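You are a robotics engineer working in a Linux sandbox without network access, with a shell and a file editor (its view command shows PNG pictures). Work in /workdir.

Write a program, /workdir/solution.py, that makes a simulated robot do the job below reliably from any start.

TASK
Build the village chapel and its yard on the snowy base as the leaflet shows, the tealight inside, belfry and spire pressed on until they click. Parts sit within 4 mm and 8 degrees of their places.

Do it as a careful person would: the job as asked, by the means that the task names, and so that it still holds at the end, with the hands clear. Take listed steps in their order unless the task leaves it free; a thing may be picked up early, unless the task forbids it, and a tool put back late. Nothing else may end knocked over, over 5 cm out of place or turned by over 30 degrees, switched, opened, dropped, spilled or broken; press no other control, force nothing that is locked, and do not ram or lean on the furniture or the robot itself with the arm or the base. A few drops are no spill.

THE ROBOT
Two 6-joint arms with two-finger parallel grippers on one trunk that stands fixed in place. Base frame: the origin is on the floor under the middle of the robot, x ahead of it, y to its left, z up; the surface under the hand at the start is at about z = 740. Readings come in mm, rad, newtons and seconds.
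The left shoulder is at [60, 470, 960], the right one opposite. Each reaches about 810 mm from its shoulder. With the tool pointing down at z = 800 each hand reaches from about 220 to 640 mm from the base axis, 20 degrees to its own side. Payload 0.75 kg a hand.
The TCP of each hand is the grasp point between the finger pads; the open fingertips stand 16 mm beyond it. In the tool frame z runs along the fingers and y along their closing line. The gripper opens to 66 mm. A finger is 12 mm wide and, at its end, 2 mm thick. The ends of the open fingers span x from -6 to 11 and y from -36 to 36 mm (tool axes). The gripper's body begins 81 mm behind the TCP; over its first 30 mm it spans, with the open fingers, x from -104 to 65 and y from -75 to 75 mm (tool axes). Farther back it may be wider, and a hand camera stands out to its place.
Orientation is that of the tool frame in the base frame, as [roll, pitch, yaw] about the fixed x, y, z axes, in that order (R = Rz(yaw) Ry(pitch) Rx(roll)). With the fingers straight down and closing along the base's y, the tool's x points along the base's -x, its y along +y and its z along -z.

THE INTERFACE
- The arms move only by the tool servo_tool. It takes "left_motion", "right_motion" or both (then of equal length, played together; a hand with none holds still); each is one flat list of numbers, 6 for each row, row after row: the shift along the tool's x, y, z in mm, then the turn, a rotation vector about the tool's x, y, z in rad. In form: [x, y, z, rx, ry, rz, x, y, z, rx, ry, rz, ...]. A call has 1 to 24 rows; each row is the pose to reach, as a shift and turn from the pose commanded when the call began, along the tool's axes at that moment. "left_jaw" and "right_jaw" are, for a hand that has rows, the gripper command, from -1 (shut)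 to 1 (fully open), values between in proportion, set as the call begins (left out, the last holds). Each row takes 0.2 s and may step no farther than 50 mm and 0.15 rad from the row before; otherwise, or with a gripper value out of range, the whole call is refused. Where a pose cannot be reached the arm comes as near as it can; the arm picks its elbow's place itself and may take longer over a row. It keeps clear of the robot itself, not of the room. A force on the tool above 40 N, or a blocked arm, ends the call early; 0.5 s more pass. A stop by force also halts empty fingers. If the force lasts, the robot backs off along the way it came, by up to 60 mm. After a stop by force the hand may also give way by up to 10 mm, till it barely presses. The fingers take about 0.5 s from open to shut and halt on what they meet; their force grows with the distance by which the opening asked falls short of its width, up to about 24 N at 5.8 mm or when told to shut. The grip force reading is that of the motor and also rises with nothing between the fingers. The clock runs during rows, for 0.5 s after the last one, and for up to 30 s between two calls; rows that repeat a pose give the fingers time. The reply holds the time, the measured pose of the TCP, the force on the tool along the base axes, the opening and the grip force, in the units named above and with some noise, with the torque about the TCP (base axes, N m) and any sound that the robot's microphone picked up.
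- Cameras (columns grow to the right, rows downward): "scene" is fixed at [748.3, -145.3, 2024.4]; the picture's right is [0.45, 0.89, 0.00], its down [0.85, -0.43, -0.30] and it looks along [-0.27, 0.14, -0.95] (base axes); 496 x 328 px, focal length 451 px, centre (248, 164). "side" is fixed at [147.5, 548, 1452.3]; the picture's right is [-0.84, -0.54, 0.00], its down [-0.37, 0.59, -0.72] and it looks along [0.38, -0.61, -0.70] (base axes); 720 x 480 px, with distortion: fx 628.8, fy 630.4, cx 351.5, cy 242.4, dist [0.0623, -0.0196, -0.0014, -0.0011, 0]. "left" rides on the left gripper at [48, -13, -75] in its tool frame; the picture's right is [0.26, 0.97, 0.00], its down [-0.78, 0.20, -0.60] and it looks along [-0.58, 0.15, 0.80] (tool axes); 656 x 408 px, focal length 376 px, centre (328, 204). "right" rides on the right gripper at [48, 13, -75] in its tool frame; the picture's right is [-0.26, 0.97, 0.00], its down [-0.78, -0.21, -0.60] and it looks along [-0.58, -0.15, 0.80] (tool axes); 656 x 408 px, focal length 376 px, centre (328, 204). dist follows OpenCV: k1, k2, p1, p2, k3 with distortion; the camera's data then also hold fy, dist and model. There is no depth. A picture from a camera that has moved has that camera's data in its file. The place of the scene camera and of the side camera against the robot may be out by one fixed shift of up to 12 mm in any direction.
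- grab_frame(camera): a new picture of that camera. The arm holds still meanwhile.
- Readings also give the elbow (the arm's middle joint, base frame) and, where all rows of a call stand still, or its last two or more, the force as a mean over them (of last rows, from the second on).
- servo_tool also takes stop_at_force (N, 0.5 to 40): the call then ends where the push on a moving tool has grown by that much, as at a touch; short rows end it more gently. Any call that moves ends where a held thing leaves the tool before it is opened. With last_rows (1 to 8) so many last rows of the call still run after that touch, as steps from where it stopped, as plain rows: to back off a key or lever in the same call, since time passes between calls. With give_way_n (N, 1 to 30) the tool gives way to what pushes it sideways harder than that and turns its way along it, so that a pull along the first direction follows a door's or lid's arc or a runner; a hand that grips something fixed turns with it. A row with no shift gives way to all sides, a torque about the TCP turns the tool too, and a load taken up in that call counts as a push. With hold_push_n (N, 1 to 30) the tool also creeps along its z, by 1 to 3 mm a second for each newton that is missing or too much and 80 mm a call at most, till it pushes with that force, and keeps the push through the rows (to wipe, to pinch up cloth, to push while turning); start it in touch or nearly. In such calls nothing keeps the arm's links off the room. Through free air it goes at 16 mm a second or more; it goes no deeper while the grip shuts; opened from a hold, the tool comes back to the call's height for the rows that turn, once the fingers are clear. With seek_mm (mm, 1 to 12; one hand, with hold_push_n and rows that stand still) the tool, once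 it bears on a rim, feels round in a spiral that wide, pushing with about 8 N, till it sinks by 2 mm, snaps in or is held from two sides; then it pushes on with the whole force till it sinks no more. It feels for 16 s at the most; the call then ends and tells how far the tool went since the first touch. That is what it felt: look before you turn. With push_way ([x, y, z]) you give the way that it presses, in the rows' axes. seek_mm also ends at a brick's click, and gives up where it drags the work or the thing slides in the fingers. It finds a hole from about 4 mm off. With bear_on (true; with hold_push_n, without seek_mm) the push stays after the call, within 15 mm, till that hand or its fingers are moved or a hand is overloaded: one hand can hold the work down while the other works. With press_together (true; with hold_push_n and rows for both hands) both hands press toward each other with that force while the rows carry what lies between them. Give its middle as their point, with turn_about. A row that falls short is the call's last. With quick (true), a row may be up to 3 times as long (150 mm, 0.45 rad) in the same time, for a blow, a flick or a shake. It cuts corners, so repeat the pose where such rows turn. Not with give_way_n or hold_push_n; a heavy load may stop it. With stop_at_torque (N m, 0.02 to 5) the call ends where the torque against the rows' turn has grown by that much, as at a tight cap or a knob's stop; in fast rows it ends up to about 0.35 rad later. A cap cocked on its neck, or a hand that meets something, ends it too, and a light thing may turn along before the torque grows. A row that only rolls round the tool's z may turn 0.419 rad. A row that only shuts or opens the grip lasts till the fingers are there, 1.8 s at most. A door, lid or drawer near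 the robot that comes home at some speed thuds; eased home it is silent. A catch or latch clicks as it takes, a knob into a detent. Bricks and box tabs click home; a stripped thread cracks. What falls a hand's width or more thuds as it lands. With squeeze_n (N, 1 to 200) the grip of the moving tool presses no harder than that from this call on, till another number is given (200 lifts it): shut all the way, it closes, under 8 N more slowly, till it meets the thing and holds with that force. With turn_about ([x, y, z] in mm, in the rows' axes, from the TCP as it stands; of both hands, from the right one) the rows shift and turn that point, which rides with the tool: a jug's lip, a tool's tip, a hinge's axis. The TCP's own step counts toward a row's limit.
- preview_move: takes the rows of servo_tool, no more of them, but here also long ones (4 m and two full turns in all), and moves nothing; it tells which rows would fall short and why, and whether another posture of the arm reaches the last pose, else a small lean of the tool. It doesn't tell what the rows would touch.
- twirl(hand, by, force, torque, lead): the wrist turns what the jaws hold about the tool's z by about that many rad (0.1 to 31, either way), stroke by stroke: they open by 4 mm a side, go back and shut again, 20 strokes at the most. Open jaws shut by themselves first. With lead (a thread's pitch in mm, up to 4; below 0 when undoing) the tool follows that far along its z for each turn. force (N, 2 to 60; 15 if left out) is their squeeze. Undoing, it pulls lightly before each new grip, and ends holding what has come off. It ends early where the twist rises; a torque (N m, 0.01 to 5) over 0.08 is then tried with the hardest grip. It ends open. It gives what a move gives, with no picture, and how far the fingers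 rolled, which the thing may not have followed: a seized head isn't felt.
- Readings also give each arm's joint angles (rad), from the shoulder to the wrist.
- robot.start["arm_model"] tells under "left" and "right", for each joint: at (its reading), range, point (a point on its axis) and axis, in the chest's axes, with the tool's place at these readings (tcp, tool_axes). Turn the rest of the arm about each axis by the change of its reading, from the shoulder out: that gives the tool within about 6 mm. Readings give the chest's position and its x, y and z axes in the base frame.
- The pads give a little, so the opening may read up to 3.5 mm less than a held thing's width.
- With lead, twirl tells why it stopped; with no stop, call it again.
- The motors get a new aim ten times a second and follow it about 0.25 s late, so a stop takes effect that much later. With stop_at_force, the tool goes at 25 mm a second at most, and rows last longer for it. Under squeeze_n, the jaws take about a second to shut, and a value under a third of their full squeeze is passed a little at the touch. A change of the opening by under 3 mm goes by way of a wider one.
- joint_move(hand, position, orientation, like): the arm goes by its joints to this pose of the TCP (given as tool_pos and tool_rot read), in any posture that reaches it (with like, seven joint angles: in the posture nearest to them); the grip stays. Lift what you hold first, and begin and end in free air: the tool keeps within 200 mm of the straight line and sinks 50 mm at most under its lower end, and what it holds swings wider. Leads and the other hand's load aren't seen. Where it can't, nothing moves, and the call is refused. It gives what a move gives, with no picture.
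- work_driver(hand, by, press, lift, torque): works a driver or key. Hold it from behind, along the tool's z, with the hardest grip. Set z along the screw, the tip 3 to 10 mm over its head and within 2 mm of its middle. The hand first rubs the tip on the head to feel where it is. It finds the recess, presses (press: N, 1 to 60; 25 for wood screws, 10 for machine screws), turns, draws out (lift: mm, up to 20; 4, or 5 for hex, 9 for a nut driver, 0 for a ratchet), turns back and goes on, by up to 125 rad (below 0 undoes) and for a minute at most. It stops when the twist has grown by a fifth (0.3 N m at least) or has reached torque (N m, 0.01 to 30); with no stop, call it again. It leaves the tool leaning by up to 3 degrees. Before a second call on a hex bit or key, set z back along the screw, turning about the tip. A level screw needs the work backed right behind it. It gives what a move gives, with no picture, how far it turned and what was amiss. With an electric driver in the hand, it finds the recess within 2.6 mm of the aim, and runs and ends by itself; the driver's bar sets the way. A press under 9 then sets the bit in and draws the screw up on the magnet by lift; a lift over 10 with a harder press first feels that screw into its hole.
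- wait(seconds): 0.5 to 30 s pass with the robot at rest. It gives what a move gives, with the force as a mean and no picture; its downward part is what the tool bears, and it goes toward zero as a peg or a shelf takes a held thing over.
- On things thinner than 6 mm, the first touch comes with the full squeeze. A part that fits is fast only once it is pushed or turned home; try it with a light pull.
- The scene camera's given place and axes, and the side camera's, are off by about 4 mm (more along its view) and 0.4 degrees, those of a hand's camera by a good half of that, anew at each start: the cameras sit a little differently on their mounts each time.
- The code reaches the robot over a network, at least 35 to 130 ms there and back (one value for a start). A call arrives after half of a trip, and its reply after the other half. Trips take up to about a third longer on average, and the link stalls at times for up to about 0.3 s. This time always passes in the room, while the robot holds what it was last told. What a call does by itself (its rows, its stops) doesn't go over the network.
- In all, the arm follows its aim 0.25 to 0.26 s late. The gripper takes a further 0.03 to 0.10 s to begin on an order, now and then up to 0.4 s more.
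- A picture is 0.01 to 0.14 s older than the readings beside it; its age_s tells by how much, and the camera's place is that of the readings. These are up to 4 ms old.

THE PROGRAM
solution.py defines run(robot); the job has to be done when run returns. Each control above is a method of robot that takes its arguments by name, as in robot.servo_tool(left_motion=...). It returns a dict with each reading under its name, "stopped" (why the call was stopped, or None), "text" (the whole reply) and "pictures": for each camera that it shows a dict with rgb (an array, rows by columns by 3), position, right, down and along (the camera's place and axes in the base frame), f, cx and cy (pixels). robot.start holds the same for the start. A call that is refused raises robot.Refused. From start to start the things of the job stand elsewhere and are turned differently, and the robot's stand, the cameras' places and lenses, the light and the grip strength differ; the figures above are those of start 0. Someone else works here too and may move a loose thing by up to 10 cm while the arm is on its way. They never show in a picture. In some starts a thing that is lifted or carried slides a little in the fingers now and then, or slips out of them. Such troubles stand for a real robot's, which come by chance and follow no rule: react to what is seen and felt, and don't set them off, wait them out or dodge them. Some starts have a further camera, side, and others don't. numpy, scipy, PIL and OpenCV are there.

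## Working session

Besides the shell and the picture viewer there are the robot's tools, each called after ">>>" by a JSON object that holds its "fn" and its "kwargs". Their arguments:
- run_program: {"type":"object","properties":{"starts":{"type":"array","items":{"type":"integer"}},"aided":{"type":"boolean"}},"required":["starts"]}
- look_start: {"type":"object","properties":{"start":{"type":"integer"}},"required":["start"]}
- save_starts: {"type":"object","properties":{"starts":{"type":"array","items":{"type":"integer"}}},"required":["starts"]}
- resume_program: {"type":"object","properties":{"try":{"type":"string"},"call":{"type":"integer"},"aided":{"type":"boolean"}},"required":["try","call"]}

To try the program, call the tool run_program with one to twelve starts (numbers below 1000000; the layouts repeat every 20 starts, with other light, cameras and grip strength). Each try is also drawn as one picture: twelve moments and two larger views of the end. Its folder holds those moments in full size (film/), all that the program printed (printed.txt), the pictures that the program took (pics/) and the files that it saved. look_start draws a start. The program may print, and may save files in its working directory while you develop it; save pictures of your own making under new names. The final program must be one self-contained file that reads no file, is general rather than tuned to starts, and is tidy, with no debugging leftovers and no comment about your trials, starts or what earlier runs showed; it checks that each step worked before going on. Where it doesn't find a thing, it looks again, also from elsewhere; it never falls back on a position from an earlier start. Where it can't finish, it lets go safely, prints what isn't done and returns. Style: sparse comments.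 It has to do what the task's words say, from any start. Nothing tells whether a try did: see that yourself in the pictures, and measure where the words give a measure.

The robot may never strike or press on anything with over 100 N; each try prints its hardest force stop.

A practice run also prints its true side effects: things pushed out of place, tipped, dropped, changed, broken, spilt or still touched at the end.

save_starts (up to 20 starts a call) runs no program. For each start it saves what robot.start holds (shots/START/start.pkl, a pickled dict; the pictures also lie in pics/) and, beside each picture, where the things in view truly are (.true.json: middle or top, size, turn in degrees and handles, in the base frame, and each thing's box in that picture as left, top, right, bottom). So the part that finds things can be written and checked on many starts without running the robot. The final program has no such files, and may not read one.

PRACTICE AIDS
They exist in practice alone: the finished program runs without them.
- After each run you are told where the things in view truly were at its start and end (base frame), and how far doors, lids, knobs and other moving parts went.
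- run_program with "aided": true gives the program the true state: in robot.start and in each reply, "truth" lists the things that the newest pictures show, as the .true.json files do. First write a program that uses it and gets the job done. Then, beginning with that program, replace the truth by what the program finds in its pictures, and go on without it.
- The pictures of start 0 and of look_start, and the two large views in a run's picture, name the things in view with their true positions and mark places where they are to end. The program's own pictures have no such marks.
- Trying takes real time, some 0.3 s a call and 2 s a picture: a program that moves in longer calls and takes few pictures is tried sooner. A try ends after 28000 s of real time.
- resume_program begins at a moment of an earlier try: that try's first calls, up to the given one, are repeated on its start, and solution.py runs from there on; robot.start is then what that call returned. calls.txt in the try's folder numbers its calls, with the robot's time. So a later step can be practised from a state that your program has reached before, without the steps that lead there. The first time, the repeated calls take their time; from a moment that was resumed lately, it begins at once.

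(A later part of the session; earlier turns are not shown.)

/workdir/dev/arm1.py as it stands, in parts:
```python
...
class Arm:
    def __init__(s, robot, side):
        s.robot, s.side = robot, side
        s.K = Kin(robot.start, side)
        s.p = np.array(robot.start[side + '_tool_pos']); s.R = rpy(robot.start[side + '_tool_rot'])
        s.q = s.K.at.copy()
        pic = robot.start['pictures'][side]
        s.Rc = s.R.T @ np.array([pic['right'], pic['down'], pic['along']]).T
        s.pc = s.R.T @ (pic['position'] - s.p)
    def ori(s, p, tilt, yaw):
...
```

View /workdir/view/a.png

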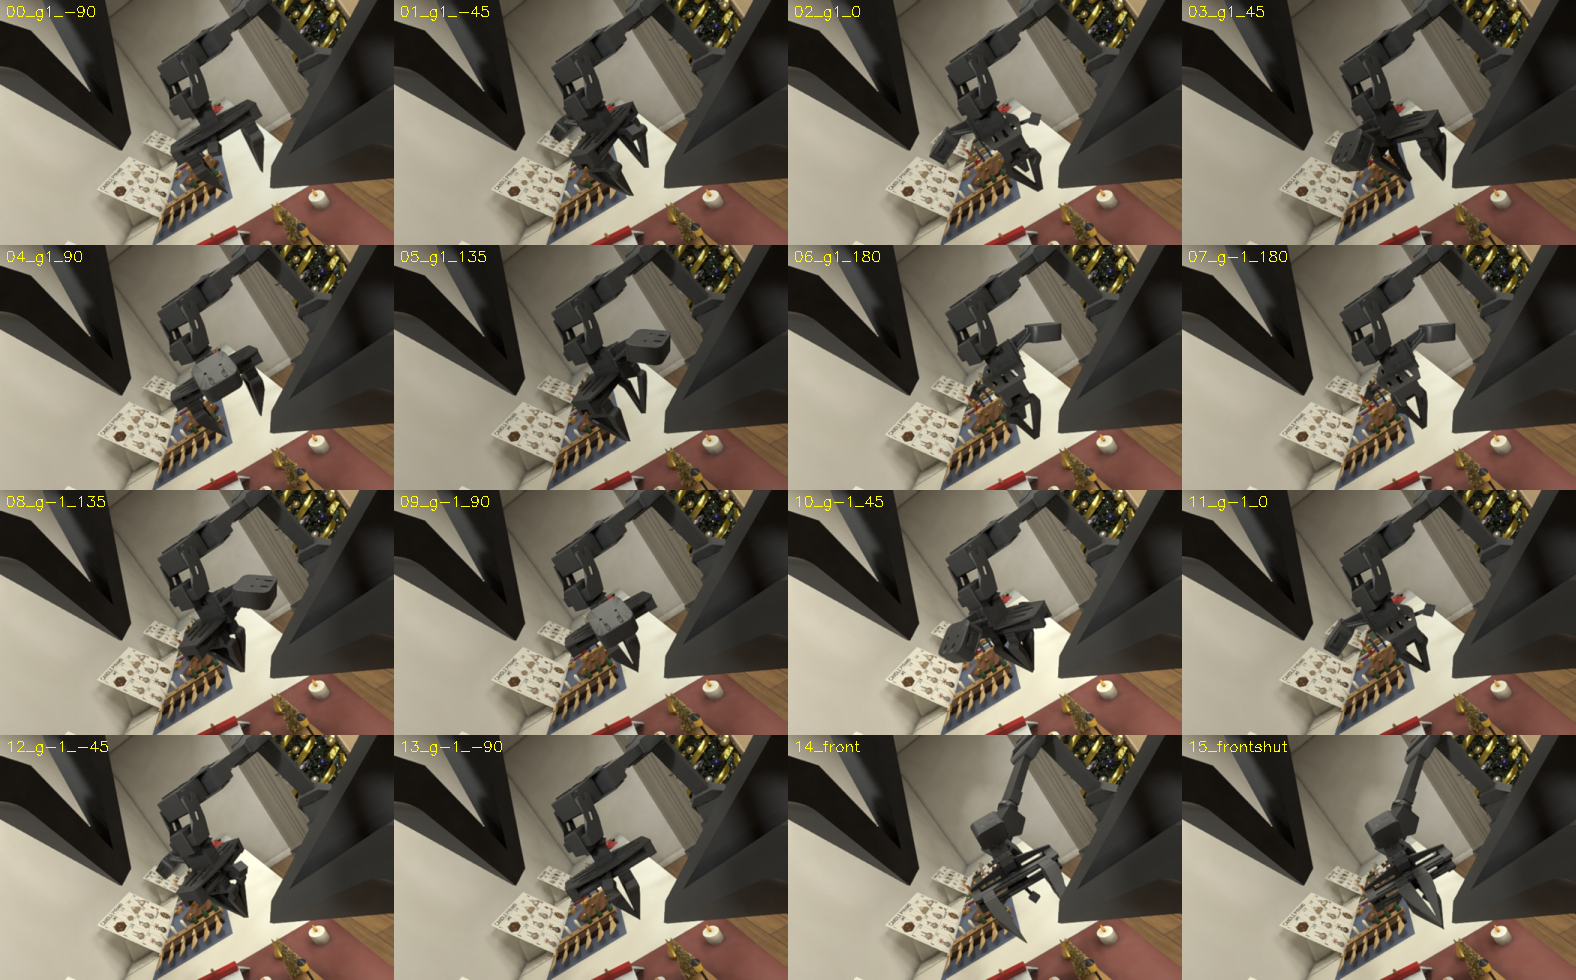

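View /workdir/view/b.png

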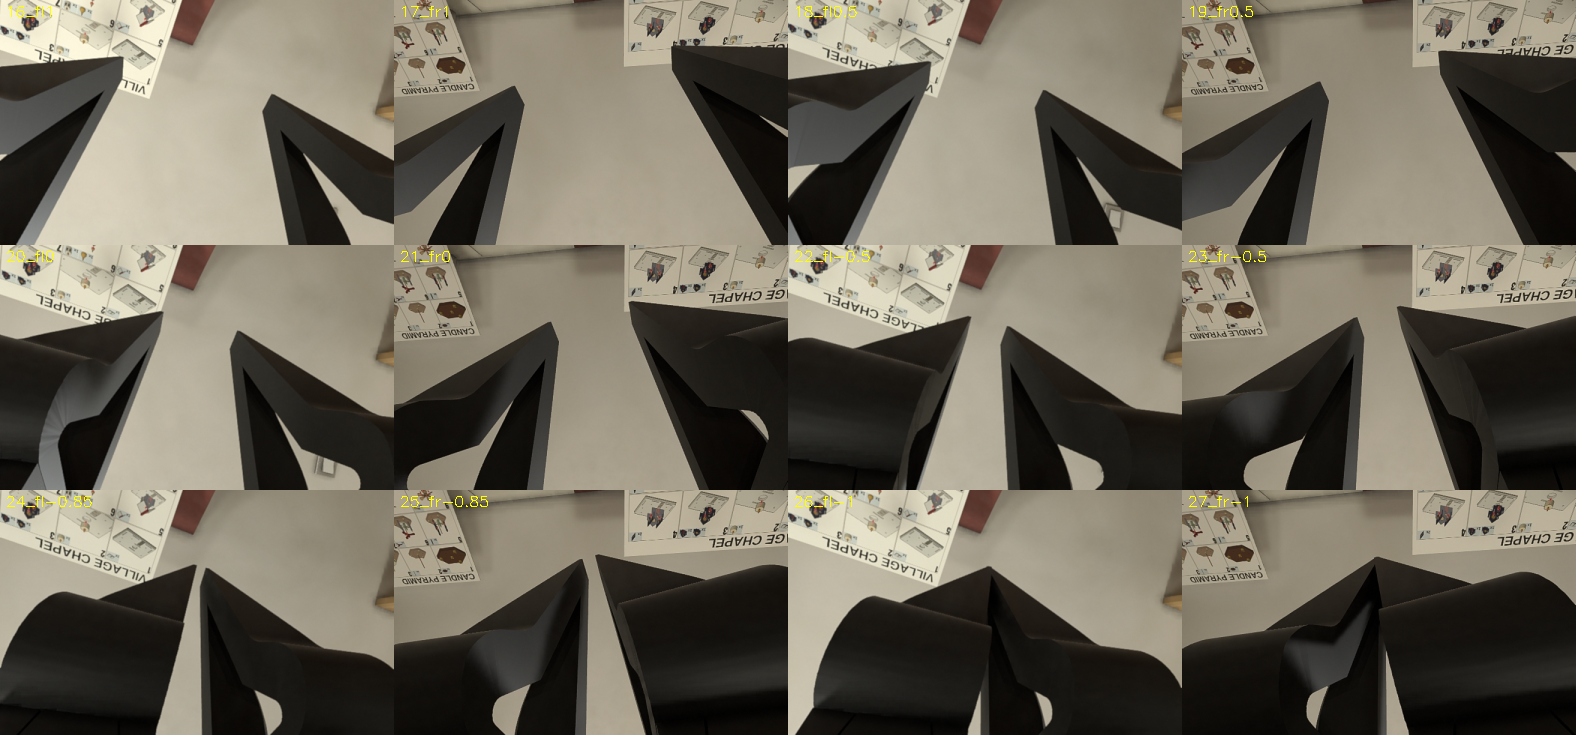

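```bash
cd /workdir; cat > dev/crop.py <<'E'
import sys,cv2,numpy as np
# crop.py out scale file:x,y,w,h ...  (grid labelled in source px)
out,s=sys.argv[1],float(sys.argv[2]); ims=[]
for a in sys.argv[3:]:
    f,b=a.split(':'); x,y,w,h=map(int,b.split(','))
    im=cv2.imread(f)[y:y+h,x:x+w]
    im=(255*(im/255.)**0.75).astype(np.uint8)
    im=cv2.resize(im,None,fx=s,fy=s,interpolation=cv2.INTER_CUBIC)
    for u in range((x//20+1)*20,x+w,20):
        U=int((u-x+.5)*s); cv2.line(im,(U,0),(U,6),(0,255,255)); cv2.putText(im,str(u),(U-12,17),0,0.38,(0,255,255))
    for v in range((y//20+1)*20,y+h,20):
        V=int((v-y+.5)*s); cv2.line(im,(0,V),(6,V),(0,255,255)); cv2.putText(im,str(v),(8,V+4),0,0.38,(0,255,255))
    ims.append(im)
H=max(i.shape[0] for i in ims)
cv2.imwrite(out,np.hstack([cv2.copyMakeBorder(i,0,H-i.shape[0],0,4,0) for i in ims]))
E
python3 - <<'E'
import pickle,cv2,numpy as np
out=pickle.load(open('runs/005_start19/out.pkl','rb'))
im=out[0][2]['rgb']
m=((im.min(2)>120)).astype(np.uint8)
n,l,st,c=cv2.connectedComponentsWithStats(cv2.morphologyEx(m,cv2.MORPH_OPEN,np.ones((5,5))))
k=l[200,360]
ct=max(cv2.findContours((l==k).astype(np.uint8),cv2.RETR_EXTERNAL,cv2.CHAIN_APPROX_NONE)[0],key=len)
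print(cv2.approxPolyDP(ct,6,True).reshape(-1,2))
src=np.float32([[317,49],[489,208],[360,338],[198,172]])
# base frame: u to robot's right, v away from robot
S=5
dst=np.float32([[-125,95],[125,95],[125,-95],[-125,-95]])*[S,-S]+[135*S,105*S]
H=cv2.getPerspectiveTransform(src,dst.astype(np.float32))
w=cv2.warpPerspective(im[:,:,::-1],H,(270*S,210*S),flags=cv2.INTER_CUBIC)
for u in range(-120,130,20): cv2.putText(w,str(u),((u+135)*S-10,20),0,0.45,(0,255,255)); cv2.line(w,((u+135)*S,25),((u+135)*S,1050),(0,200,255))
for v in range(-100,110,20): cv2.putText(w,str(v),(2,(105-v)*S),0,0.45,(0,255,255)); cv2.line(w,(0,(105-v)*S),(1350,(105-v)*S),(0,200,255))
cv2.imwrite('view/a.png',w)
E
V=runs/005_start19/v; python3 dev/crop.py view/b.png 3 $V/25*:190,30,260,350 $V/29*:180,0,260,350 2>&1 | tail -1;  python3 dev/crop.py view/b.png 3 $(ls $V/25*):190,30,260,350 $(ls $V/29*):180,0,260,350
```

```text
[[314  50]
 [213 159]
 [255 128]
 [219 171]
 [257 215]
 [228 192]
 [223 202]
 [258 232]
 [301 186]
 [317 202]
 [279 232]
 [272 250]
 [362 336]
 [486 206]]
TypeError: 'NoneType' object is not subscriptable
```

View /workdir/view/a.png

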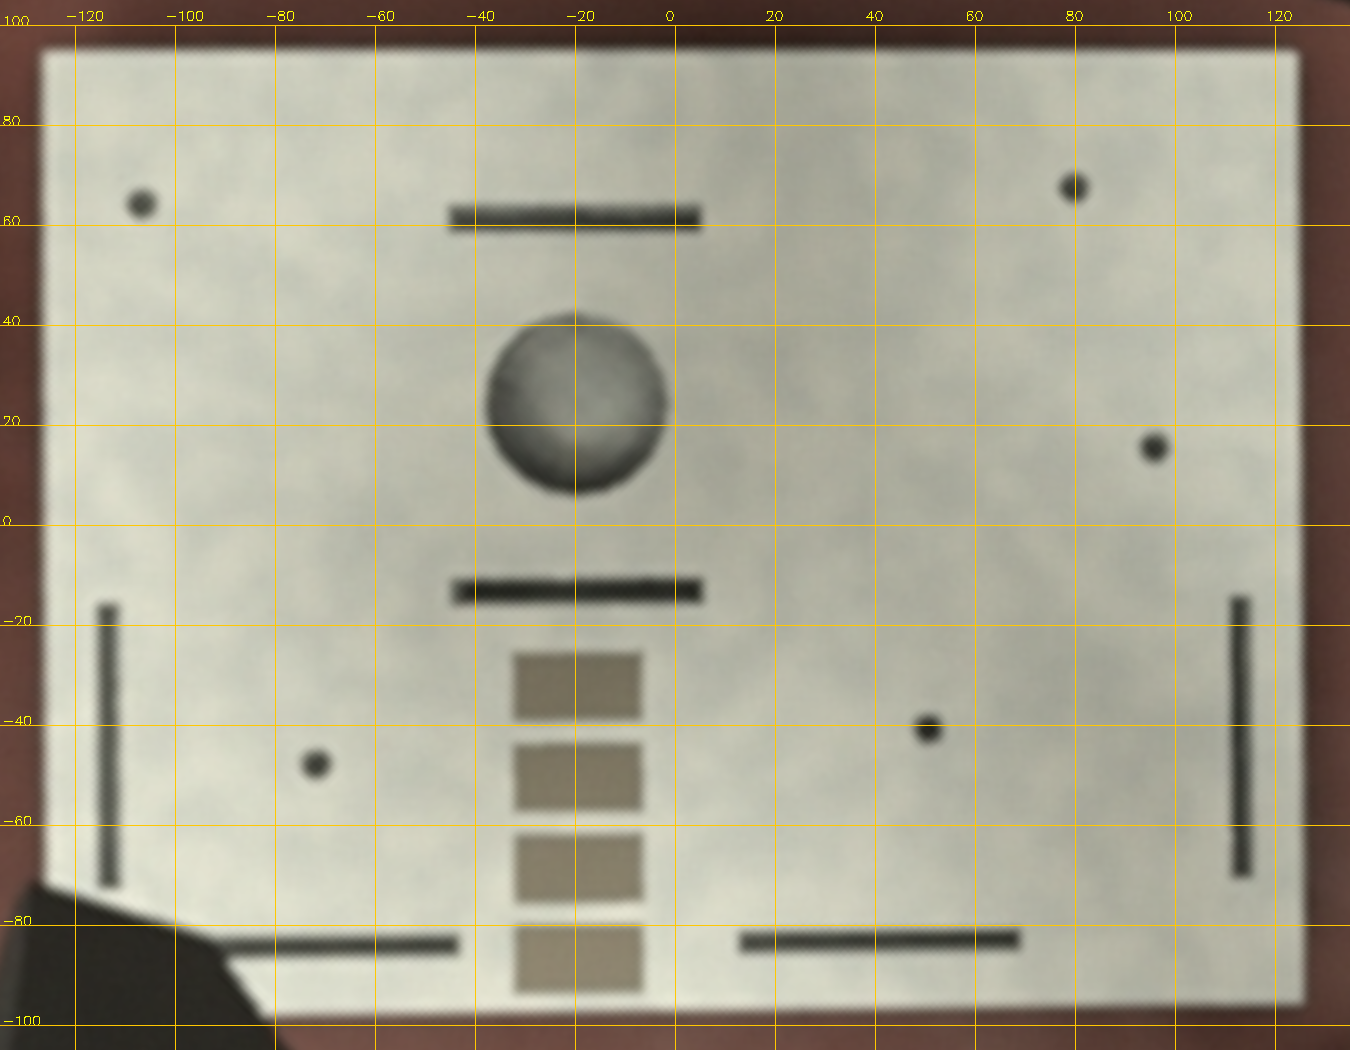

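View /workdir/view/b.png

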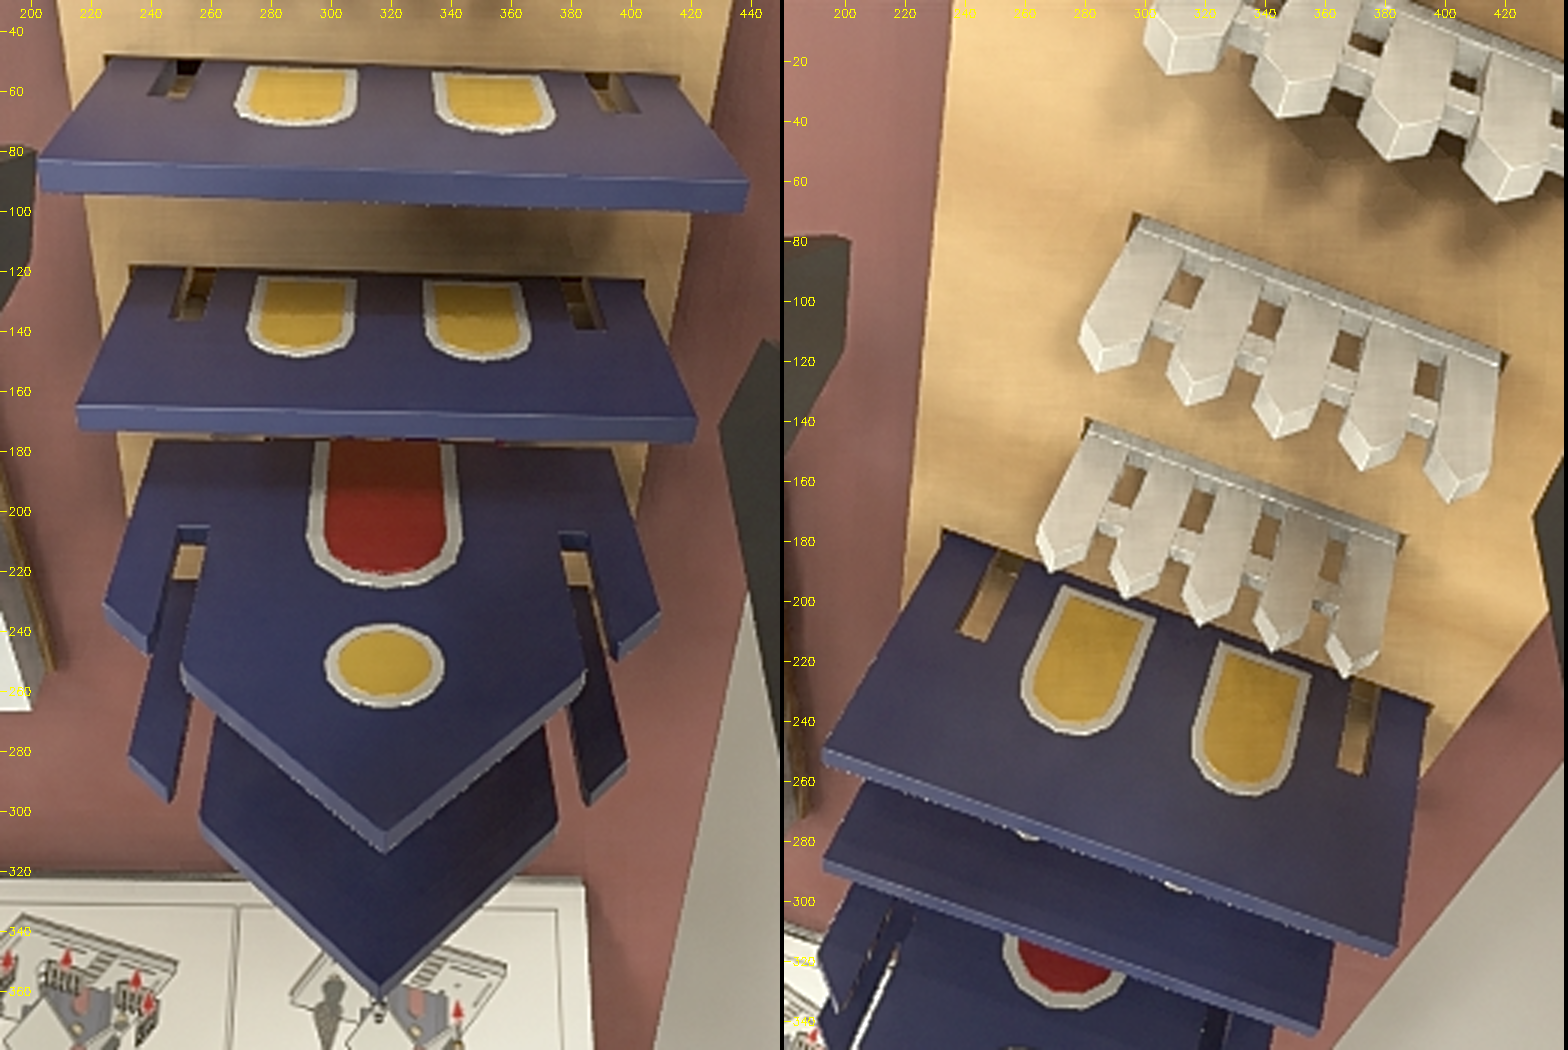

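```bash
cd /workdir; mkdir -p src; cat > src/a_geom.py <<'E'
import itertools

import cv2
import numpy as np
from scipy.spatial.transform import Rotation

cv2.setNumThreads(1)
DEG = np.pi / 180
EX, EY, EZ = np.eye(3)
TABLE_Z = 740.0


# ---------------------------------------------------------------- poses

def skew(v):
    return np.array([[0, -v[2], v[1]], [v[2], 0, -v[0]], [-v[1], v[0], 0]])


def expm(w):
    t = np.sqrt(w[0] ** 2 + w[1] ** 2 + w[2] ** 2)
    if t < 1e-12:
        return np.eye(3)
    k = skew(np.asarray(w) / t)
    return np.eye(3) + np.sin(t) * k + (1 - np.cos(t)) * k @ k


def logm(R):
    return Rotation.from_matrix(R).as_rotvec()


def pose(p=(0, 0, 0), R=None):
    T = np.eye(4)
    T[:3, 3] = p
    if R is not None:
        T[:3, :3] = R
    return T


def turn(axis, degrees):
    return pose(R=expm(np.asarray(axis, float) * degrees * DEG))


def inv(T):
    return pose(-T[:3, :3].T @ T[:3, 3], T[:3, :3].T)


def apply(T, X):
    return np.asarray(X) @ T[:3, :3].T + T[:3, 3]


def nudge(T, d):
    """Shift and turn a pose along its own axes."""
    return T @ pose(d[:3], expm(d[3:]))


def between(A, B):
    D = inv(A) @ B
    return np.r_[D[:3, 3], logm(D[:3, :3])]


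def raised(T, dz):
    return pose((0, 0, dz)) @ T


def heading(T):
    return np.arctan2(T[1, 0], T[0, 0]) / DEG


def slant(T):
    return np.arccos(np.clip(T[2, 2], -1, 1)) / DEG


def norm(v):
    return np.linalg.norm(v, axis=-1)


# ---------------------------------------------------------------- solids

def inside(poly, P):
    a, b = poly, np.roll(poly, -1, 0)
    x, y = P[:, :1], P[:, 1:2]
    cross = a[:, 0] + (y - a[:, 1]) * (b[:, 0] - a[:, 0]) / (b[:, 1] - a[:, 1] + 1e-12)
    return (((a[:, 1] > y) != (b[:, 1] > y)) & (x < cross)).sum(1) % 2 == 1


def along(a, b, step):
    n = max(1, int(norm(b - a) / step + 0.37))
    return a + (np.arange(n)[:, None] + 0.5) / n * (b - a), np.tile((b - a) / norm(b - a), (n, 1))


def outline(poly, z, step):
    pts = np.c_[poly, np.full(len(poly), z)]
    return [along(a, b, step) for a, b in zip(pts, np.roll(pts, -1, 0))]


def corners(lo, hi):
    return np.array(list(itertools.product(*zip(lo, hi))), float)


class Prism:
    """A polygon drawn out along its own z, with marks painted on its end faces."""

    def __init__(self, poly, z0, z1, paint, frame=None, marks=(), side=None, step=3.0):
        self.poly, self.z = np.array(poly, float), (z0, z1)
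        self.paint, self.side = paint, paint if side is None else side
        self.frame = np.eye(4) if frame is None else frame
        self.marks = [(np.array(p, float), colour, ends) for p, colour, ends in marks]
        self.box = corners(np.r_[self.poly.min(0), z0], np.r_[self.poly.max(0), z1])
        self.rims = []
        for end, z in enumerate(self.z):
            edges = outline(self.poly, z, step)
            edges += [e for p, _, ends in self.marks if end in ends for e in outline(p, z, min(step, 3.0))]
            self.rims += edges
        if z1 - z0 > 1.5:
            self.rims += [along(np.r_[p, z0], np.r_[p, z1], step) for p in self.poly]
        self.rims = [np.vstack(x) for x in zip(*self.rims)]

    def edges(self, eye):
        return self.rims

    def cast(self, o, D):
        a = self.poly
        e = np.roll(a, -1, 0) - a
        w = a - o[:2]
        den = D[:, :1] * e[:, 1] - D[:, 1:2] * e[:, 0] + 1e-12
        t = (w[:, 0] * e[:, 1] - w[:, 1] * e[:, 0]) / den
        s = (w[:, 0] * D[:, 1:2] - w[:, 1] * D[:, :1]) / den
        z = o[2] + t * D[:, 2:]
        t[(t < 0) | (s < 0) | (s > 1) | (z < self.z[0]) | (z > self.z[1])] = np.inf
        face, t = t.argmin(1) + 2, t.min(1)
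        paint = np.full(len(D), self.side)
        if not self.z[0] <= o[2] <= self.z[1]:
            end = int(o[2] > self.z[1])
            tc = (self.z[end] - o[2]) / (D[:, 2] + 1e-12)
            P = o[:2] + tc[:, None] * D[:, :2]
            k = np.flatnonzero((tc > 0) & (tc < t) & inside(a, P))
            t[k], face[k], paint[k] = tc[k], end, self.paint
            for poly, colour, ends in self.marks:
                if end in ends:
                    j = k[((P[k] > poly.min(0)) & (P[k] < poly.max(0))).all(1)]
                    paint[j[inside(poly, P[j])]] = colour
        return t, paint, face


class Lathe:
    """A turned shape: rows of (radius, height, paint of the band up to the next row)."""

    def __init__(self, rows, frame=None, step=2.0):
        rows = np.array(rows, float)
        self.r, self.h, self.paint = rows[:, 0], rows[:, 1], rows[:-1, 2].astype(int)
        self.frame = np.eye(4) if frame is None else frame
        self.box = corners((-self.r.max(),) * 2 + (self.h.min(),), (self.r.max(),) * 2 + (self.h.max(),))
        self.step = step
        way = np.unwrap(np.arctan2(np.diff(self.h), np.diff(self.r)))
        sharp = np.r_[True, (abs(np.diff(way)) > 0.6) | (np.diff(self.paint) != 0), True]
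        self.rings = []
        for r, h in rows[sharp & (self.r > 1), :2]:
            a = np.linspace(0, 2 * np.pi, int(6.3 * r / step + 4.37), endpoint=False)
            self.rings.append((np.c_[r * np.cos(a), r * np.sin(a), h + 0 * a], np.c_[-np.sin(a), np.cos(a), 0 * a]))

    def edges(self, eye):
        found = list(self.rings)
        far, way = np.hypot(eye[0], eye[1]) + 1e-9, np.arctan2(eye[1], eye[0])
        for r0, r1, h0, h1 in zip(self.r, self.r[1:], self.h, self.h[1:]):
            if abs(h1 - h0) > 0.2:
                c = (r0 + (r1 - r0) / (h1 - h0) * (eye[2] - h0)) / far
                for a in (way + np.arccos(c), way - np.arccos(c)) if abs(c) < 1 else ():
                    u = np.array([np.cos(a), np.sin(a)])
                    found.append(along(np.r_[r0 * u, h0], np.r_[r1 * u, h1], self.step))
        return [np.vstack(x) for x in zip(*found)]

    def cast(self, o, D):
        r0, r1, h0, h1 = self.r[:-1], self.r[1:], self.h[:-1], self.h[1:]
        flat = abs(h1 - h0) < 1e-6
        k = (r1 - r0) / np.where(flat, 1, h1 - h0)
        c0, dz = r0 + k * (o[2] - h0), D[:, 2:] + 1e-12
        A = (D[:, :2] ** 2).sum(1)[:, None] - (k * dz) ** 2
        B = (D[:, :2] @ o[:2])[:, None] - c0 * k * dz
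        disc = B * B - A * (o[:2] @ o[:2] - c0 * c0)
        best = np.full(A.shape, np.inf)
        for sign in (-1, 1):
            t = (-B + sign * np.sqrt(np.maximum(disc, 0))) / (A + 1e-15)
            z = o[2] + t * dz
            best = np.where((disc > 0) & (t > 0) & ((z - h0) * (z - h1) <= 0) & (t < best), t, best)
        t = (h0[flat] - o[2]) / dz
        r = np.hypot(o[0] + t * D[:, :1], o[1] + t * D[:, 1:2])
        best[:, flat] = np.where((t > 0) & ((r - r0[flat]) * (r - r1[flat]) <= 0), t, np.inf)
        band = best.argmin(1)
        return best.min(1), self.paint[band], flat[band] * (band + 1)


def rect(x, y, w, h):
    return [(x - w / 2, y - h / 2), (x + w / 2, y - h / 2), (x + w / 2, y + h / 2), (x - w / 2, y + h / 2)]


def disc(x, y, r, n=16, span=(0, 360)):
    a = np.linspace(span[0], span[1], n, endpoint=span[1] - span[0] < 360) * DEG
    return list(zip(x + r * np.cos(a), y + r * np.sin(a)))


def arch(x, y0, y1, r):
    return [(x - r, y0), (x + r, y0)] + disc(x, y1 - r, r, 7, (0, 180))


def mirrored(half):
    return list(half) + [(-x, y) for x, y in half[::-1] if x > 0]


UPRIGHT = turn(EX, 90)
E
cat > src/b_cam.py <<'E'


# ---------------------------------------------------------------- pictures

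def log_colour(rgb):
    L = np.log(np.maximum(rgb, 0) + 12.0)
    return np.stack([L[..., 0] - L[..., 1], L[..., 2] - L[..., 1], L.mean(-1)], -1)


class Picture:
    def __init__(self, data):
        rgb, self.f, self.c = data["rgb"], float(data["f"]), np.array([data["cx"], data["cy"]], float) - 0.5
        if data.get("dist") is not None:
            K = np.array([[self.f, 0, self.c[0]], [0, data.get("fy", self.f), self.c[1]], [0, 0, 1]])
            plain = K.copy()
            plain[1, 1] = self.f
            rgb = cv2.undistort(np.ascontiguousarray(rgb), K, np.array(data["dist"], float), None, plain)
        self.rgb = np.ascontiguousarray(rgb, np.float32)
        self.size = np.array(rgb.shape[1::-1])
        u, _, v = np.linalg.svd(np.array([data["right"], data["down"], data["along"]], float).T)
        self.T = pose(data["position"], u @ v)
        self.cast = np.zeros(3)

    def project(self, Xc):
        return self.f * Xc[..., :2] / np.maximum(Xc[..., 2:], 1e-3) + self.c

    def rays(self, uv):
        return np.c_[(uv - self.c) / self.f, np.ones(len(uv))]

    def sample(self, uv):
        uv = uv.astype(np.float32)
        return cv2.remap(self.rgb, uv[..., 0], uv[..., 1], cv2.INTER_LINEAR, borderMode=cv2.BORDER_REPLICATE)

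    def within(self, uv, rim=3):
        return ((uv > rim) & (uv < self.size - 1 - rim)).all(-1)

    def trace(self, T, items, uv):
        """Depth, paint, item and face that the model shows at these pixels of a camera at T."""
        D = self.rays(uv)
        down = D @ T[2, :3]
        depth = np.where(down < -1e-3, (TABLE_Z - T[2, 3]) / np.minimum(down, -1e-3), 1e5)
        x, y = T[:2, 3:] + T[:2, :3] @ D.T * depth
        paint = np.where((x > 270) & (x < 650) & (y > -300) & (y < 270), TABLE, ANY)
        item, face = np.full(len(uv), -1), np.zeros(len(uv), int)
        back = inv(T)
        for i, (solids, where) in enumerate(items):
            for j, solid in enumerate(solids):
                M = back @ where @ solid.frame
                box = apply(M, solid.box)
                if box[:, 2].max() < 5:
                    continue
                k = np.arange(len(uv))
                if box[:, 2].min() > 1:
                    box = self.project(box)
                    k = np.flatnonzero(((uv >= box.min(0)) & (uv <= box.max(0))).all(1))
                if len(k):
                    t, p, f = solid.cast(-M[:3, 3] @ M[:3, :3], D[k] @ M[:3, :3])
                    hit = t < depth[k]
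                    k = k[hit]
                    depth[k], paint[k], item[k], face[k] = t[hit], p[hit], i, f[hit] + 100 * j
        return depth, paint, item, face

    def likeness(self, rgb, paint):
        """From 0 to 1: how well these colours go with these paints."""
        d = (log_colour(rgb) - self.cast - PAINT_MEAN[paint]) / PAINT_SPREAD[paint]
        return np.where(paint == ANY, 0.5, (1 + (d * d).sum(-1) / 6) ** -2.5)


class Edges:
    """The model's edge points that a camera should see, with the paints on their two sides."""

    def __init__(self, pic, T, items, wanted, most=260):
        back = inv(T)
        X, way, owner = [np.zeros((0, 3))], [np.zeros((0, 3))], [np.zeros(0, int)]
        for i in wanted:
            solids, where = items[i]
            for solid in solids:
                x, w = solid.edges(apply(inv(where @ solid.frame), T[:3, 3]))
                X.append(apply(solid.frame, x))
                way.append(w @ solid.frame[:3, :3].T)
                owner.append(np.full(len(x), i))
        X, way, owner = np.vstack(X), np.vstack(way), np.concatenate(owner)
        M = np.array([back @ where for _, where in items])[owner]
        Xc = np.einsum("nij,nj->ni", M[:, :3, :3], X) + M[:, :3, 3]
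        uv = pic.project(Xc)
        t = pic.project(Xc + 0.1 * np.einsum("nij,nj->ni", M[:, :3, :3], way)) - uv
        k = np.flatnonzero((Xc[:, 2] > 25) & pic.within(uv) & (norm(t) * Xc[:, 2] > 0.025 * pic.f))
        k = k[pic.trace(T, items, uv[k])[0] > Xc[k, 2] - 0.7]
        n = t[k, ::-1] * [-1, 1] / norm(t[k])[:, None]
        depth, paint, item, face = (a.reshape(4, -1) for a in pic.trace(
            T, items, np.vstack([uv[k] + s * n for s in (-0.6, 0.6, -2.2, 2.2)])))
        good = (paint[0] == paint[2]) & (paint[1] == paint[3]) & (paint != HIDDEN).all(0)
        good &= (depth[:2].min(0) > Xc[k, 2] - 4) & (item[:2] == owner[k]).any(0)
        crease = paint[0] == paint[1]
        good &= ~crease | (((face[0] != face[1]) | (item[0] != item[1])) & (face[0] == face[2]) & (face[1] == face[3]))
        for i in wanted:
            mine = np.flatnonzero(good & (owner[k] == i))
            if len(mine) > most:
                good[mine] = False
                good[mine[np.linspace(0, len(mine) - 1, most).astype(int)]] = True
        self.index = k = k[good]
        self.X, self.owner, self.uv, self.n = X[k], owner[k], uv[k], n[good]
        self.paint, self.crease = paint[:2, good], crease[good]

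    def match(self, pic, uv, reach):
        """Offset along each normal to the best-fitting edge in the picture, and its quality."""
        if not len(uv):
            return np.zeros(0), np.zeros(0)
        half = int(np.ceil(2 * np.max(reach))) + 5
        s = np.arange(-half, half + 1) / 2
        line = uv[:, None] + s[:, None] * self.n[:, None]
        side = (self.n[:, ::-1] * [0.8, -0.8])[:, None]
        rgb = (pic.sample(line) + pic.sample(line + side) + pic.sample(line - side)) / 3
        step = norm(rgb[:, 6:-4] - rgb[:, 4:-6])
        wide = norm(rgb[:, 7:-3] - rgb[:, 3:-7])
        slope = step + 0.5 * wide
        lo, hi = rgb[:, 1:-9], rgb[:, 9:-1]
        contrast = norm(hi - lo) / (norm(hi + lo) / 2 + 30)
        a, b = self.paint[:, :, None]
        right = pic.likeness(lo, a) * pic.likeness(hi, b)
        wrong = pic.likeness(lo, b) * pic.likeness(hi, a)
        quality = right ** 0.35 * np.minimum(2 * right / (right + wrong + 1e-9), 1) * contrast / (contrast + 0.12)
        peak = np.zeros(slope.shape, bool)
        peak[:, 1:-1] = (slope[:, 1:-1] >= slope[:, :-2]) & (slope[:, 1:-1] > slope[:, 2:]) & (slope[:, 1:-1] > 7)
        peak &= slope > 0.6 * cv2.dilate(slope, np.ones((1, 9), np.uint8))
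        s = s[5:-5] / np.reshape(reach, (-1, 1))
        j = np.argmax(quality * peak * (abs(s) <= 1) * (1 - 0.5 * s * s), 1)
        i = np.arange(len(j))
        found = quality[i, j] * peak[i, j]
        j = np.clip(j, 1, slope.shape[1] - 2)
        y0, y1, y2 = slope[i, j - 1], slope[i, j], slope[i, j + 1]
        return (j + 5 - half + np.clip(0.5 * (y0 - y2) / (y0 - 2 * y1 + y2 - 1e-9), -1, 1)) / 2, found
E
cat > dev/model0.py <<'E'

PAINTS = dict(
    ANY=((128, 128, 128), (1, 1, 1)), HIDDEN=((30, 30, 30), (.1, .1, .5)), TABLE=((120, 70, 62), (.13, .08, .4)),
    SNOW=((195, 195, 182), (.06, .07, .25)), HOLE=((55, 55, 50), (.08, .1, .55)), STONE=((125, 115, 95), (.06, .08, .3)),
    WOOD=((185, 135, 75), (.1, .15, .45)), BLUE=((52, 52, 85), (.1, .16, .45)), GOLD=((165, 120, 35), (.12, .3, .45)),
    WHITE=((170, 165, 155), (.07, .08, .35)), RED=((140, 35, 30), (.22, .12, .4)), BLACK=((35, 33, 30), (.1, .1, .5)),
    GREEN=((40, 60, 42), (.15, .15, .5)), TINSEL=((125, 100, 50), (.12, .2, .5)), SHADE=((110, 110, 102), (.07, .08, .4)))
globals().update({k: i for i, k in enumerate(PAINTS)})
PAINT_RGB = np.array([v[0] for v in PAINTS.values()], float)
PAINT_MEAN = log_colour(PAINT_RGB)
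PAINT_SPREAD = np.array([v[1] for v in PAINTS.values()], float)

G0 = dict(bw=250, bd=190, cu=-20, gv0=-12, gv1=61, tv=24, tr=18.3, gsw=50.6, gsd=5.6, fsw=56.6, fsd=4.6, hr=2.9,
          f0u=-113, f0v=-43, f1u=-71, f1v=-83, f2u=41, f2v=-83, f3u=113, f3v=-43,
          h0u=-106, h0v=64, h1u=96, h1v=16, h2u=80, h2v=67, h3u=-72, h3v=-47, h4u=50, h4v=-40,
          su=-20, sv=-32, sp=18, sw=26, sd=13, plinth=-14,
          rw=120, rl=330, rv=0, rh=20, rp=39,
          wh=64, ws=37, wsw=5.6, wsh=32, wx=16, wy0=18, wy1=48, wr=8, wt=2,
          )
class NS:
    def __init__(s, d): s.__dict__.update(d)
def shapes(G):
    g = NS(G); S = {}
    top = (1,)
    marks = [(rect(g.cu, v, g.gsw, g.gsd), HOLE, top) for v in (g.gv0, g.gv1)] + [(disc(g.cu, g.tv, g.tr, 32), SHADE, top)]
    marks += [(rect(G[f'f{i}u'], G[f'f{i}v'], *((g.fsd, g.fsw) if i in (0, 3) else (g.fsw, g.fsd))), HOLE, top) for i in range(4)]
    marks += [(disc(G[f'h{i}u'], G[f'h{i}v'], g.hr, 12), HOLE, top) for i in range(5)]
    marks += [(rect(g.su, g.sv - i * g.sp, g.sw, g.sd), STONE, top) for i in range(4)]
    S['base'] = [Prism(rect(0, 0, g.bw, g.bd), g.plinth, 0, SNOW, marks=marks, side=SHADE, step=6), Prism(rect(0, 0, 254, 194), -20, g.plinth, WOOD, step=12)]
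    S['rack'] = [Prism(rect(0, g.rv, g.rw, g.rl), -20, g.rh - 20, WOOD, step=6)]
    S['wall'] = [Prism(rect(0, 32, 100, 64), -2.5, 2.5, BLUE, UPRIGHT)]
    S['door'] = S['window'] = [Prism(mirrored([(50, 0), (50, 65), (0, 115)]), -2.5, 2.5, BLUE, UPRIGHT)]
    S['fence'] = [Prism(rect(0, 19, 56, 38), -2, 2, WHITE, UPRIGHT)]
    return S
def fingers(gap):
    out = []
    for s in (1, -1):
        F = pose((0, s * gap / 2, 0)) @ pose(R=np.array([[0, 0, s], [s, 0, 0], [0, 1, 0.]]))
        out.append(Prism([(-.5, 17), (3, 17), (18, -25), (30, -60), (-.5, -60)], -8, 8, HIDDEN, F))
        out.append(Prism([(-.5, 0), (10, 0), (20, -25), (30, -60), (-.5, -60)], -14, 14, HIDDEN, F))
        out.append(Prism([(-.5, -25), (20, -25), (30, -62), (-.5, -62)], -26, 26, HIDDEN, F))
    return out
E
cat > dev/viz.py <<'E'
def render(pic, T, items, sc=1):
    W, H = pic.size
    uv = np.stack(np.meshgrid(np.arange(0, W, sc), np.arange(0, H, sc)), -1).astype(float)
    d, p, it, f = pic.trace(T, items, uv.reshape(-1, 2))
    return (PAINT_RGB[p] * (1 - 0.05 * (f % 5))[:, None]).reshape(*uv.shape[:2], 3).astype(np.uint8)
def overlay(pic, T, items, wanted, s=2, reach=2.5):
    im = cv2.resize((255 * (pic.rgb / 255) ** 0.8).astype(np.uint8)[:, :, ::-1], None, fx=s, fy=s, interpolation=cv2.INTER_CUBIC)
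    E = Edges(pic, T, items, wanted, 2000)
    d, q = E.match(pic, E.uv, reach)
    for u, dd, qq in zip(E.uv, d, q):
        c = (0, 255, 0) if qq > 0.15 and abs(dd) < 0.8 else (0, 255, 255) if qq > 0.15 else (255, 0, 255)
        cv2.circle(im, tuple(np.round(((u + .5) * s - .5) * 8).astype(int)), 7, c, -1, cv2.LINE_AA, 3)
    return im
def tile(ims, cols):
    H = max(i.shape[0] for i in ims); W = max(i.shape[1] for i in ims)
    ims = [cv2.copyMakeBorder(i, 0, H - i.shape[0], 0, W - i.shape[1], 0) for i in ims]
    while len(ims) % cols: ims.append(np.zeros_like(ims[0]))
    return np.vstack([np.hstack(ims[i:i + cols]) for i in range(0, len(ims), cols)])
def jac(pic, Tc, Tb, X, n):
    """d(offset along n)/d(camera nudge), d/d(body nudge), pixel"""
    M = inv(Tc) @ Tb
    Xc = apply(M, X)
    g = pic.f / Xc[:, 2:] * np.c_[n, -(n * Xc[:, :2]).sum(1) / Xc[:, 2]]
    gb = g @ M[:3, :3]
    return -np.c_[g, np.cross(Xc, g)], np.c_[gb, np.cross(X, gb)], pic.project(Xc), gb
def coarse(pic, T, items, wanted, R=50, rolls=(-5, -2.5, 0, 2.5, 5)):
    E = Edges(pic, T, [(s, w) for s, w in items if getattr(s[0], 'side', 0) != HIDDEN], wanted, 150)
    k = ~E.crease
    sm = cv2.GaussianBlur(pic.rgb, (0, 0), 1.2)
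    maps = np.array([pic.likeness(sm, np.array(p)) if p in E.paint else 0 * sm[..., 0] for p in range(len(PAINT_MEAN))], np.float32) ** 0.5
    P = R + 60
    maps = np.pad(maps, ((0, 0), (P, P), (P, P)))
    g = np.arange(-R, R + 1, 2); best = None
    c = E.uv[k].mean(0)
    for roll in rolls:
        Rm = expm([0, 0, roll * DEG])[:2, :2]
        uv = (E.uv[k] - c) @ Rm.T + c
        sc = 0
        for u, n, a, b in zip(uv, E.n[k], *E.paint[:, k]):
            (x0, y0), (x1, y1) = np.round([u - 2.5 * n + P, u + 2.5 * n + P]).astype(int)
            w = lambda p, x, y: maps[p, y - R:y + R + 1:2, x - R:x + R + 1:2]
            sc = sc + np.maximum(w(a, x0, y0) * w(b, x1, y1) - w(b, x0, y0) * w(a, x1, y1), 0)
        j = np.unravel_index(sc.argmax(), sc.shape)
        if best is None or sc[j] > best[0]: best = (sc[j], uv + [g[j[1]], g[j[0]]])
    A = pic.rays(E.uv[k]); B = pic.rays(best[1])
    rot = Rotation.align_vectors(A / norm(A)[:, None], B / norm(B)[:, None])[0].as_matrix()
    return T @ pose(R=rot), best[0] / k.sum()
def fit_cam(pic, T, items, wanted, reaches=(10, 7, 4, 2.5, 2), hand=None, sig=(10, 10, 10, .1, .1, .1)):
    T0 = T
    for reach in reaches:
        its = items + ([(hand[0], T @ hand[1])] if hand else [])
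        E = Edges(pic, T, its, wanted)
        d, q = E.match(pic, E.uv, reach)
        tgt = (E.uv * E.n).sum(1) + d
        for it in range(4):
            J = np.zeros((len(d), 6)); r = np.zeros(len(d))
            for i in wanted:
                k = E.owner == i
                J[k], _, uv, _ = jac(pic, T, items[i][1], E.X[k], E.n[k])
                r[k] = tgt[k] - (uv * E.n[k]).sum(1)
            w = q * (q > .1) / (1 + (r / (0.3 * reach)) ** 2) ** 2 * np.where(E.crease, .3, 1)
            Pi = np.diag(np.array(sig, float) ** -2)
            T = nudge(T, np.linalg.solve(J.T * w @ J + Pi, J.T * w @ r + Pi @ between(T, T0)))
    k = ~E.crease
    ok = (q > .15) & (abs(r) < 1)
    return T, ok[k].mean(), np.sqrt(np.mean(r[ok & k] ** 2)), k.sum()
E
cat > dev/env0.py <<'E'
import pickle, json, time, sys, glob
for f in ('src/a_geom.py', 'src/b_cam.py', 'dev/model0.py', 'dev/viz.py'): exec(compile(open(f).read(), f, 'exec'))
np.set_printoptions(suppress=True, precision=2, linewidth=200)
def tool_of(r, side): return pose(r[side + '_tool_pos'], Rotation.from_euler('xyz', r[side + '_tool_rot']).as_matrix())
def truth(s): return json.load(open(f'shots/{s % 20}/pics/000_scene.true.json'))['things']
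def tpose(t, z): return pose((*t['centre'][:2], z)) @ turn(EZ, t['yaw'])
E
cat > dev/t3.py <<'E'
exec(open('dev/env0.py').read())
out = pickle.load(open('runs/005_start19/out.pkl', 'rb'))
S = shapes(G0); tr = truth(19)
items = [(S['base'], tpose(tr[0], 760))]
ims = []
for tag, c, data, rl, rr in out[:8]:
    r = rl if c == 'left' else rr
    pic = Picture(data); tool = tool_of(r, c)
    hand = (fingers(r[c + '_finger_gap']), inv(pic.T) @ tool)
    t0 = time.time()
    T, sc = coarse(pic, pic.T, items, [0]); t1 = time.time()
    T, fr, rms, n = fit_cam(pic, T, items, [0], hand=hand)
    d = between(pic.T, T)
    print(tag, round(sc, 2), round(fr, 2), round(rms, 2), n, d[:3], d[3:] / DEG, round(t1 - t0, 2), round(time.time() - t1, 2))
    its = items + [(hand[0], T @ hand[1])]
    ims.append(overlay(pic, T, its, [0], 1))
ims[0] = render(pic, T, its)[:, :, ::-1]
cv2.imwrite('view/a.png', tile([ims[i] for i in (0, 7, 1, 2, 4, 5)], 2))
E
python3 dev/t3.py
```

```text
base_-130_85_400 0.45 0.9 0.4 260 [6.38 1.17 3.62] [-1.67 -3.02  1.33] 0.17 0.06
base_-130_60_300 0.42 0.84 0.39 260 [-7.63 -1.14 -3.72] [1.83 1.71 2.66] 0.12 0.06
base_-170_50_300 0.34 0.8 0.38 252 [-7.28  4.12 -0.91] [ 3.5  -0.83  2.15] 0.11 0.05
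base_-90_55_300 0.38 0.87 0.38 260 [-3.63 -6.3  -2.96] [-1.24  1.73  3.29] 0.13 0.05
base0_30_-130_75_190 0.4 0.83 0.42 260 [  9.6  -10.6    3.08] [-1.58  0.09  3.87] 0.11 0.05
base-50_60_-130_75_190 0.41 0.71 0.27 260 [  7.1  -14.52   3.45] [-2.14  0.94  3.9 ] 0.13 0.05
base-50_-60_-130_75_190 0.41 0.73 0.38 260 [-3.02 -8.9  -0.22] [-0.14  2.1   3.47] 0.12 0.05
base50_-70_-130_75_190 0.35 0.74 0.3 210 [  1.42 -10.3    2.2 ] [-1.42  1.56  3.35] 0.12 0.04
```

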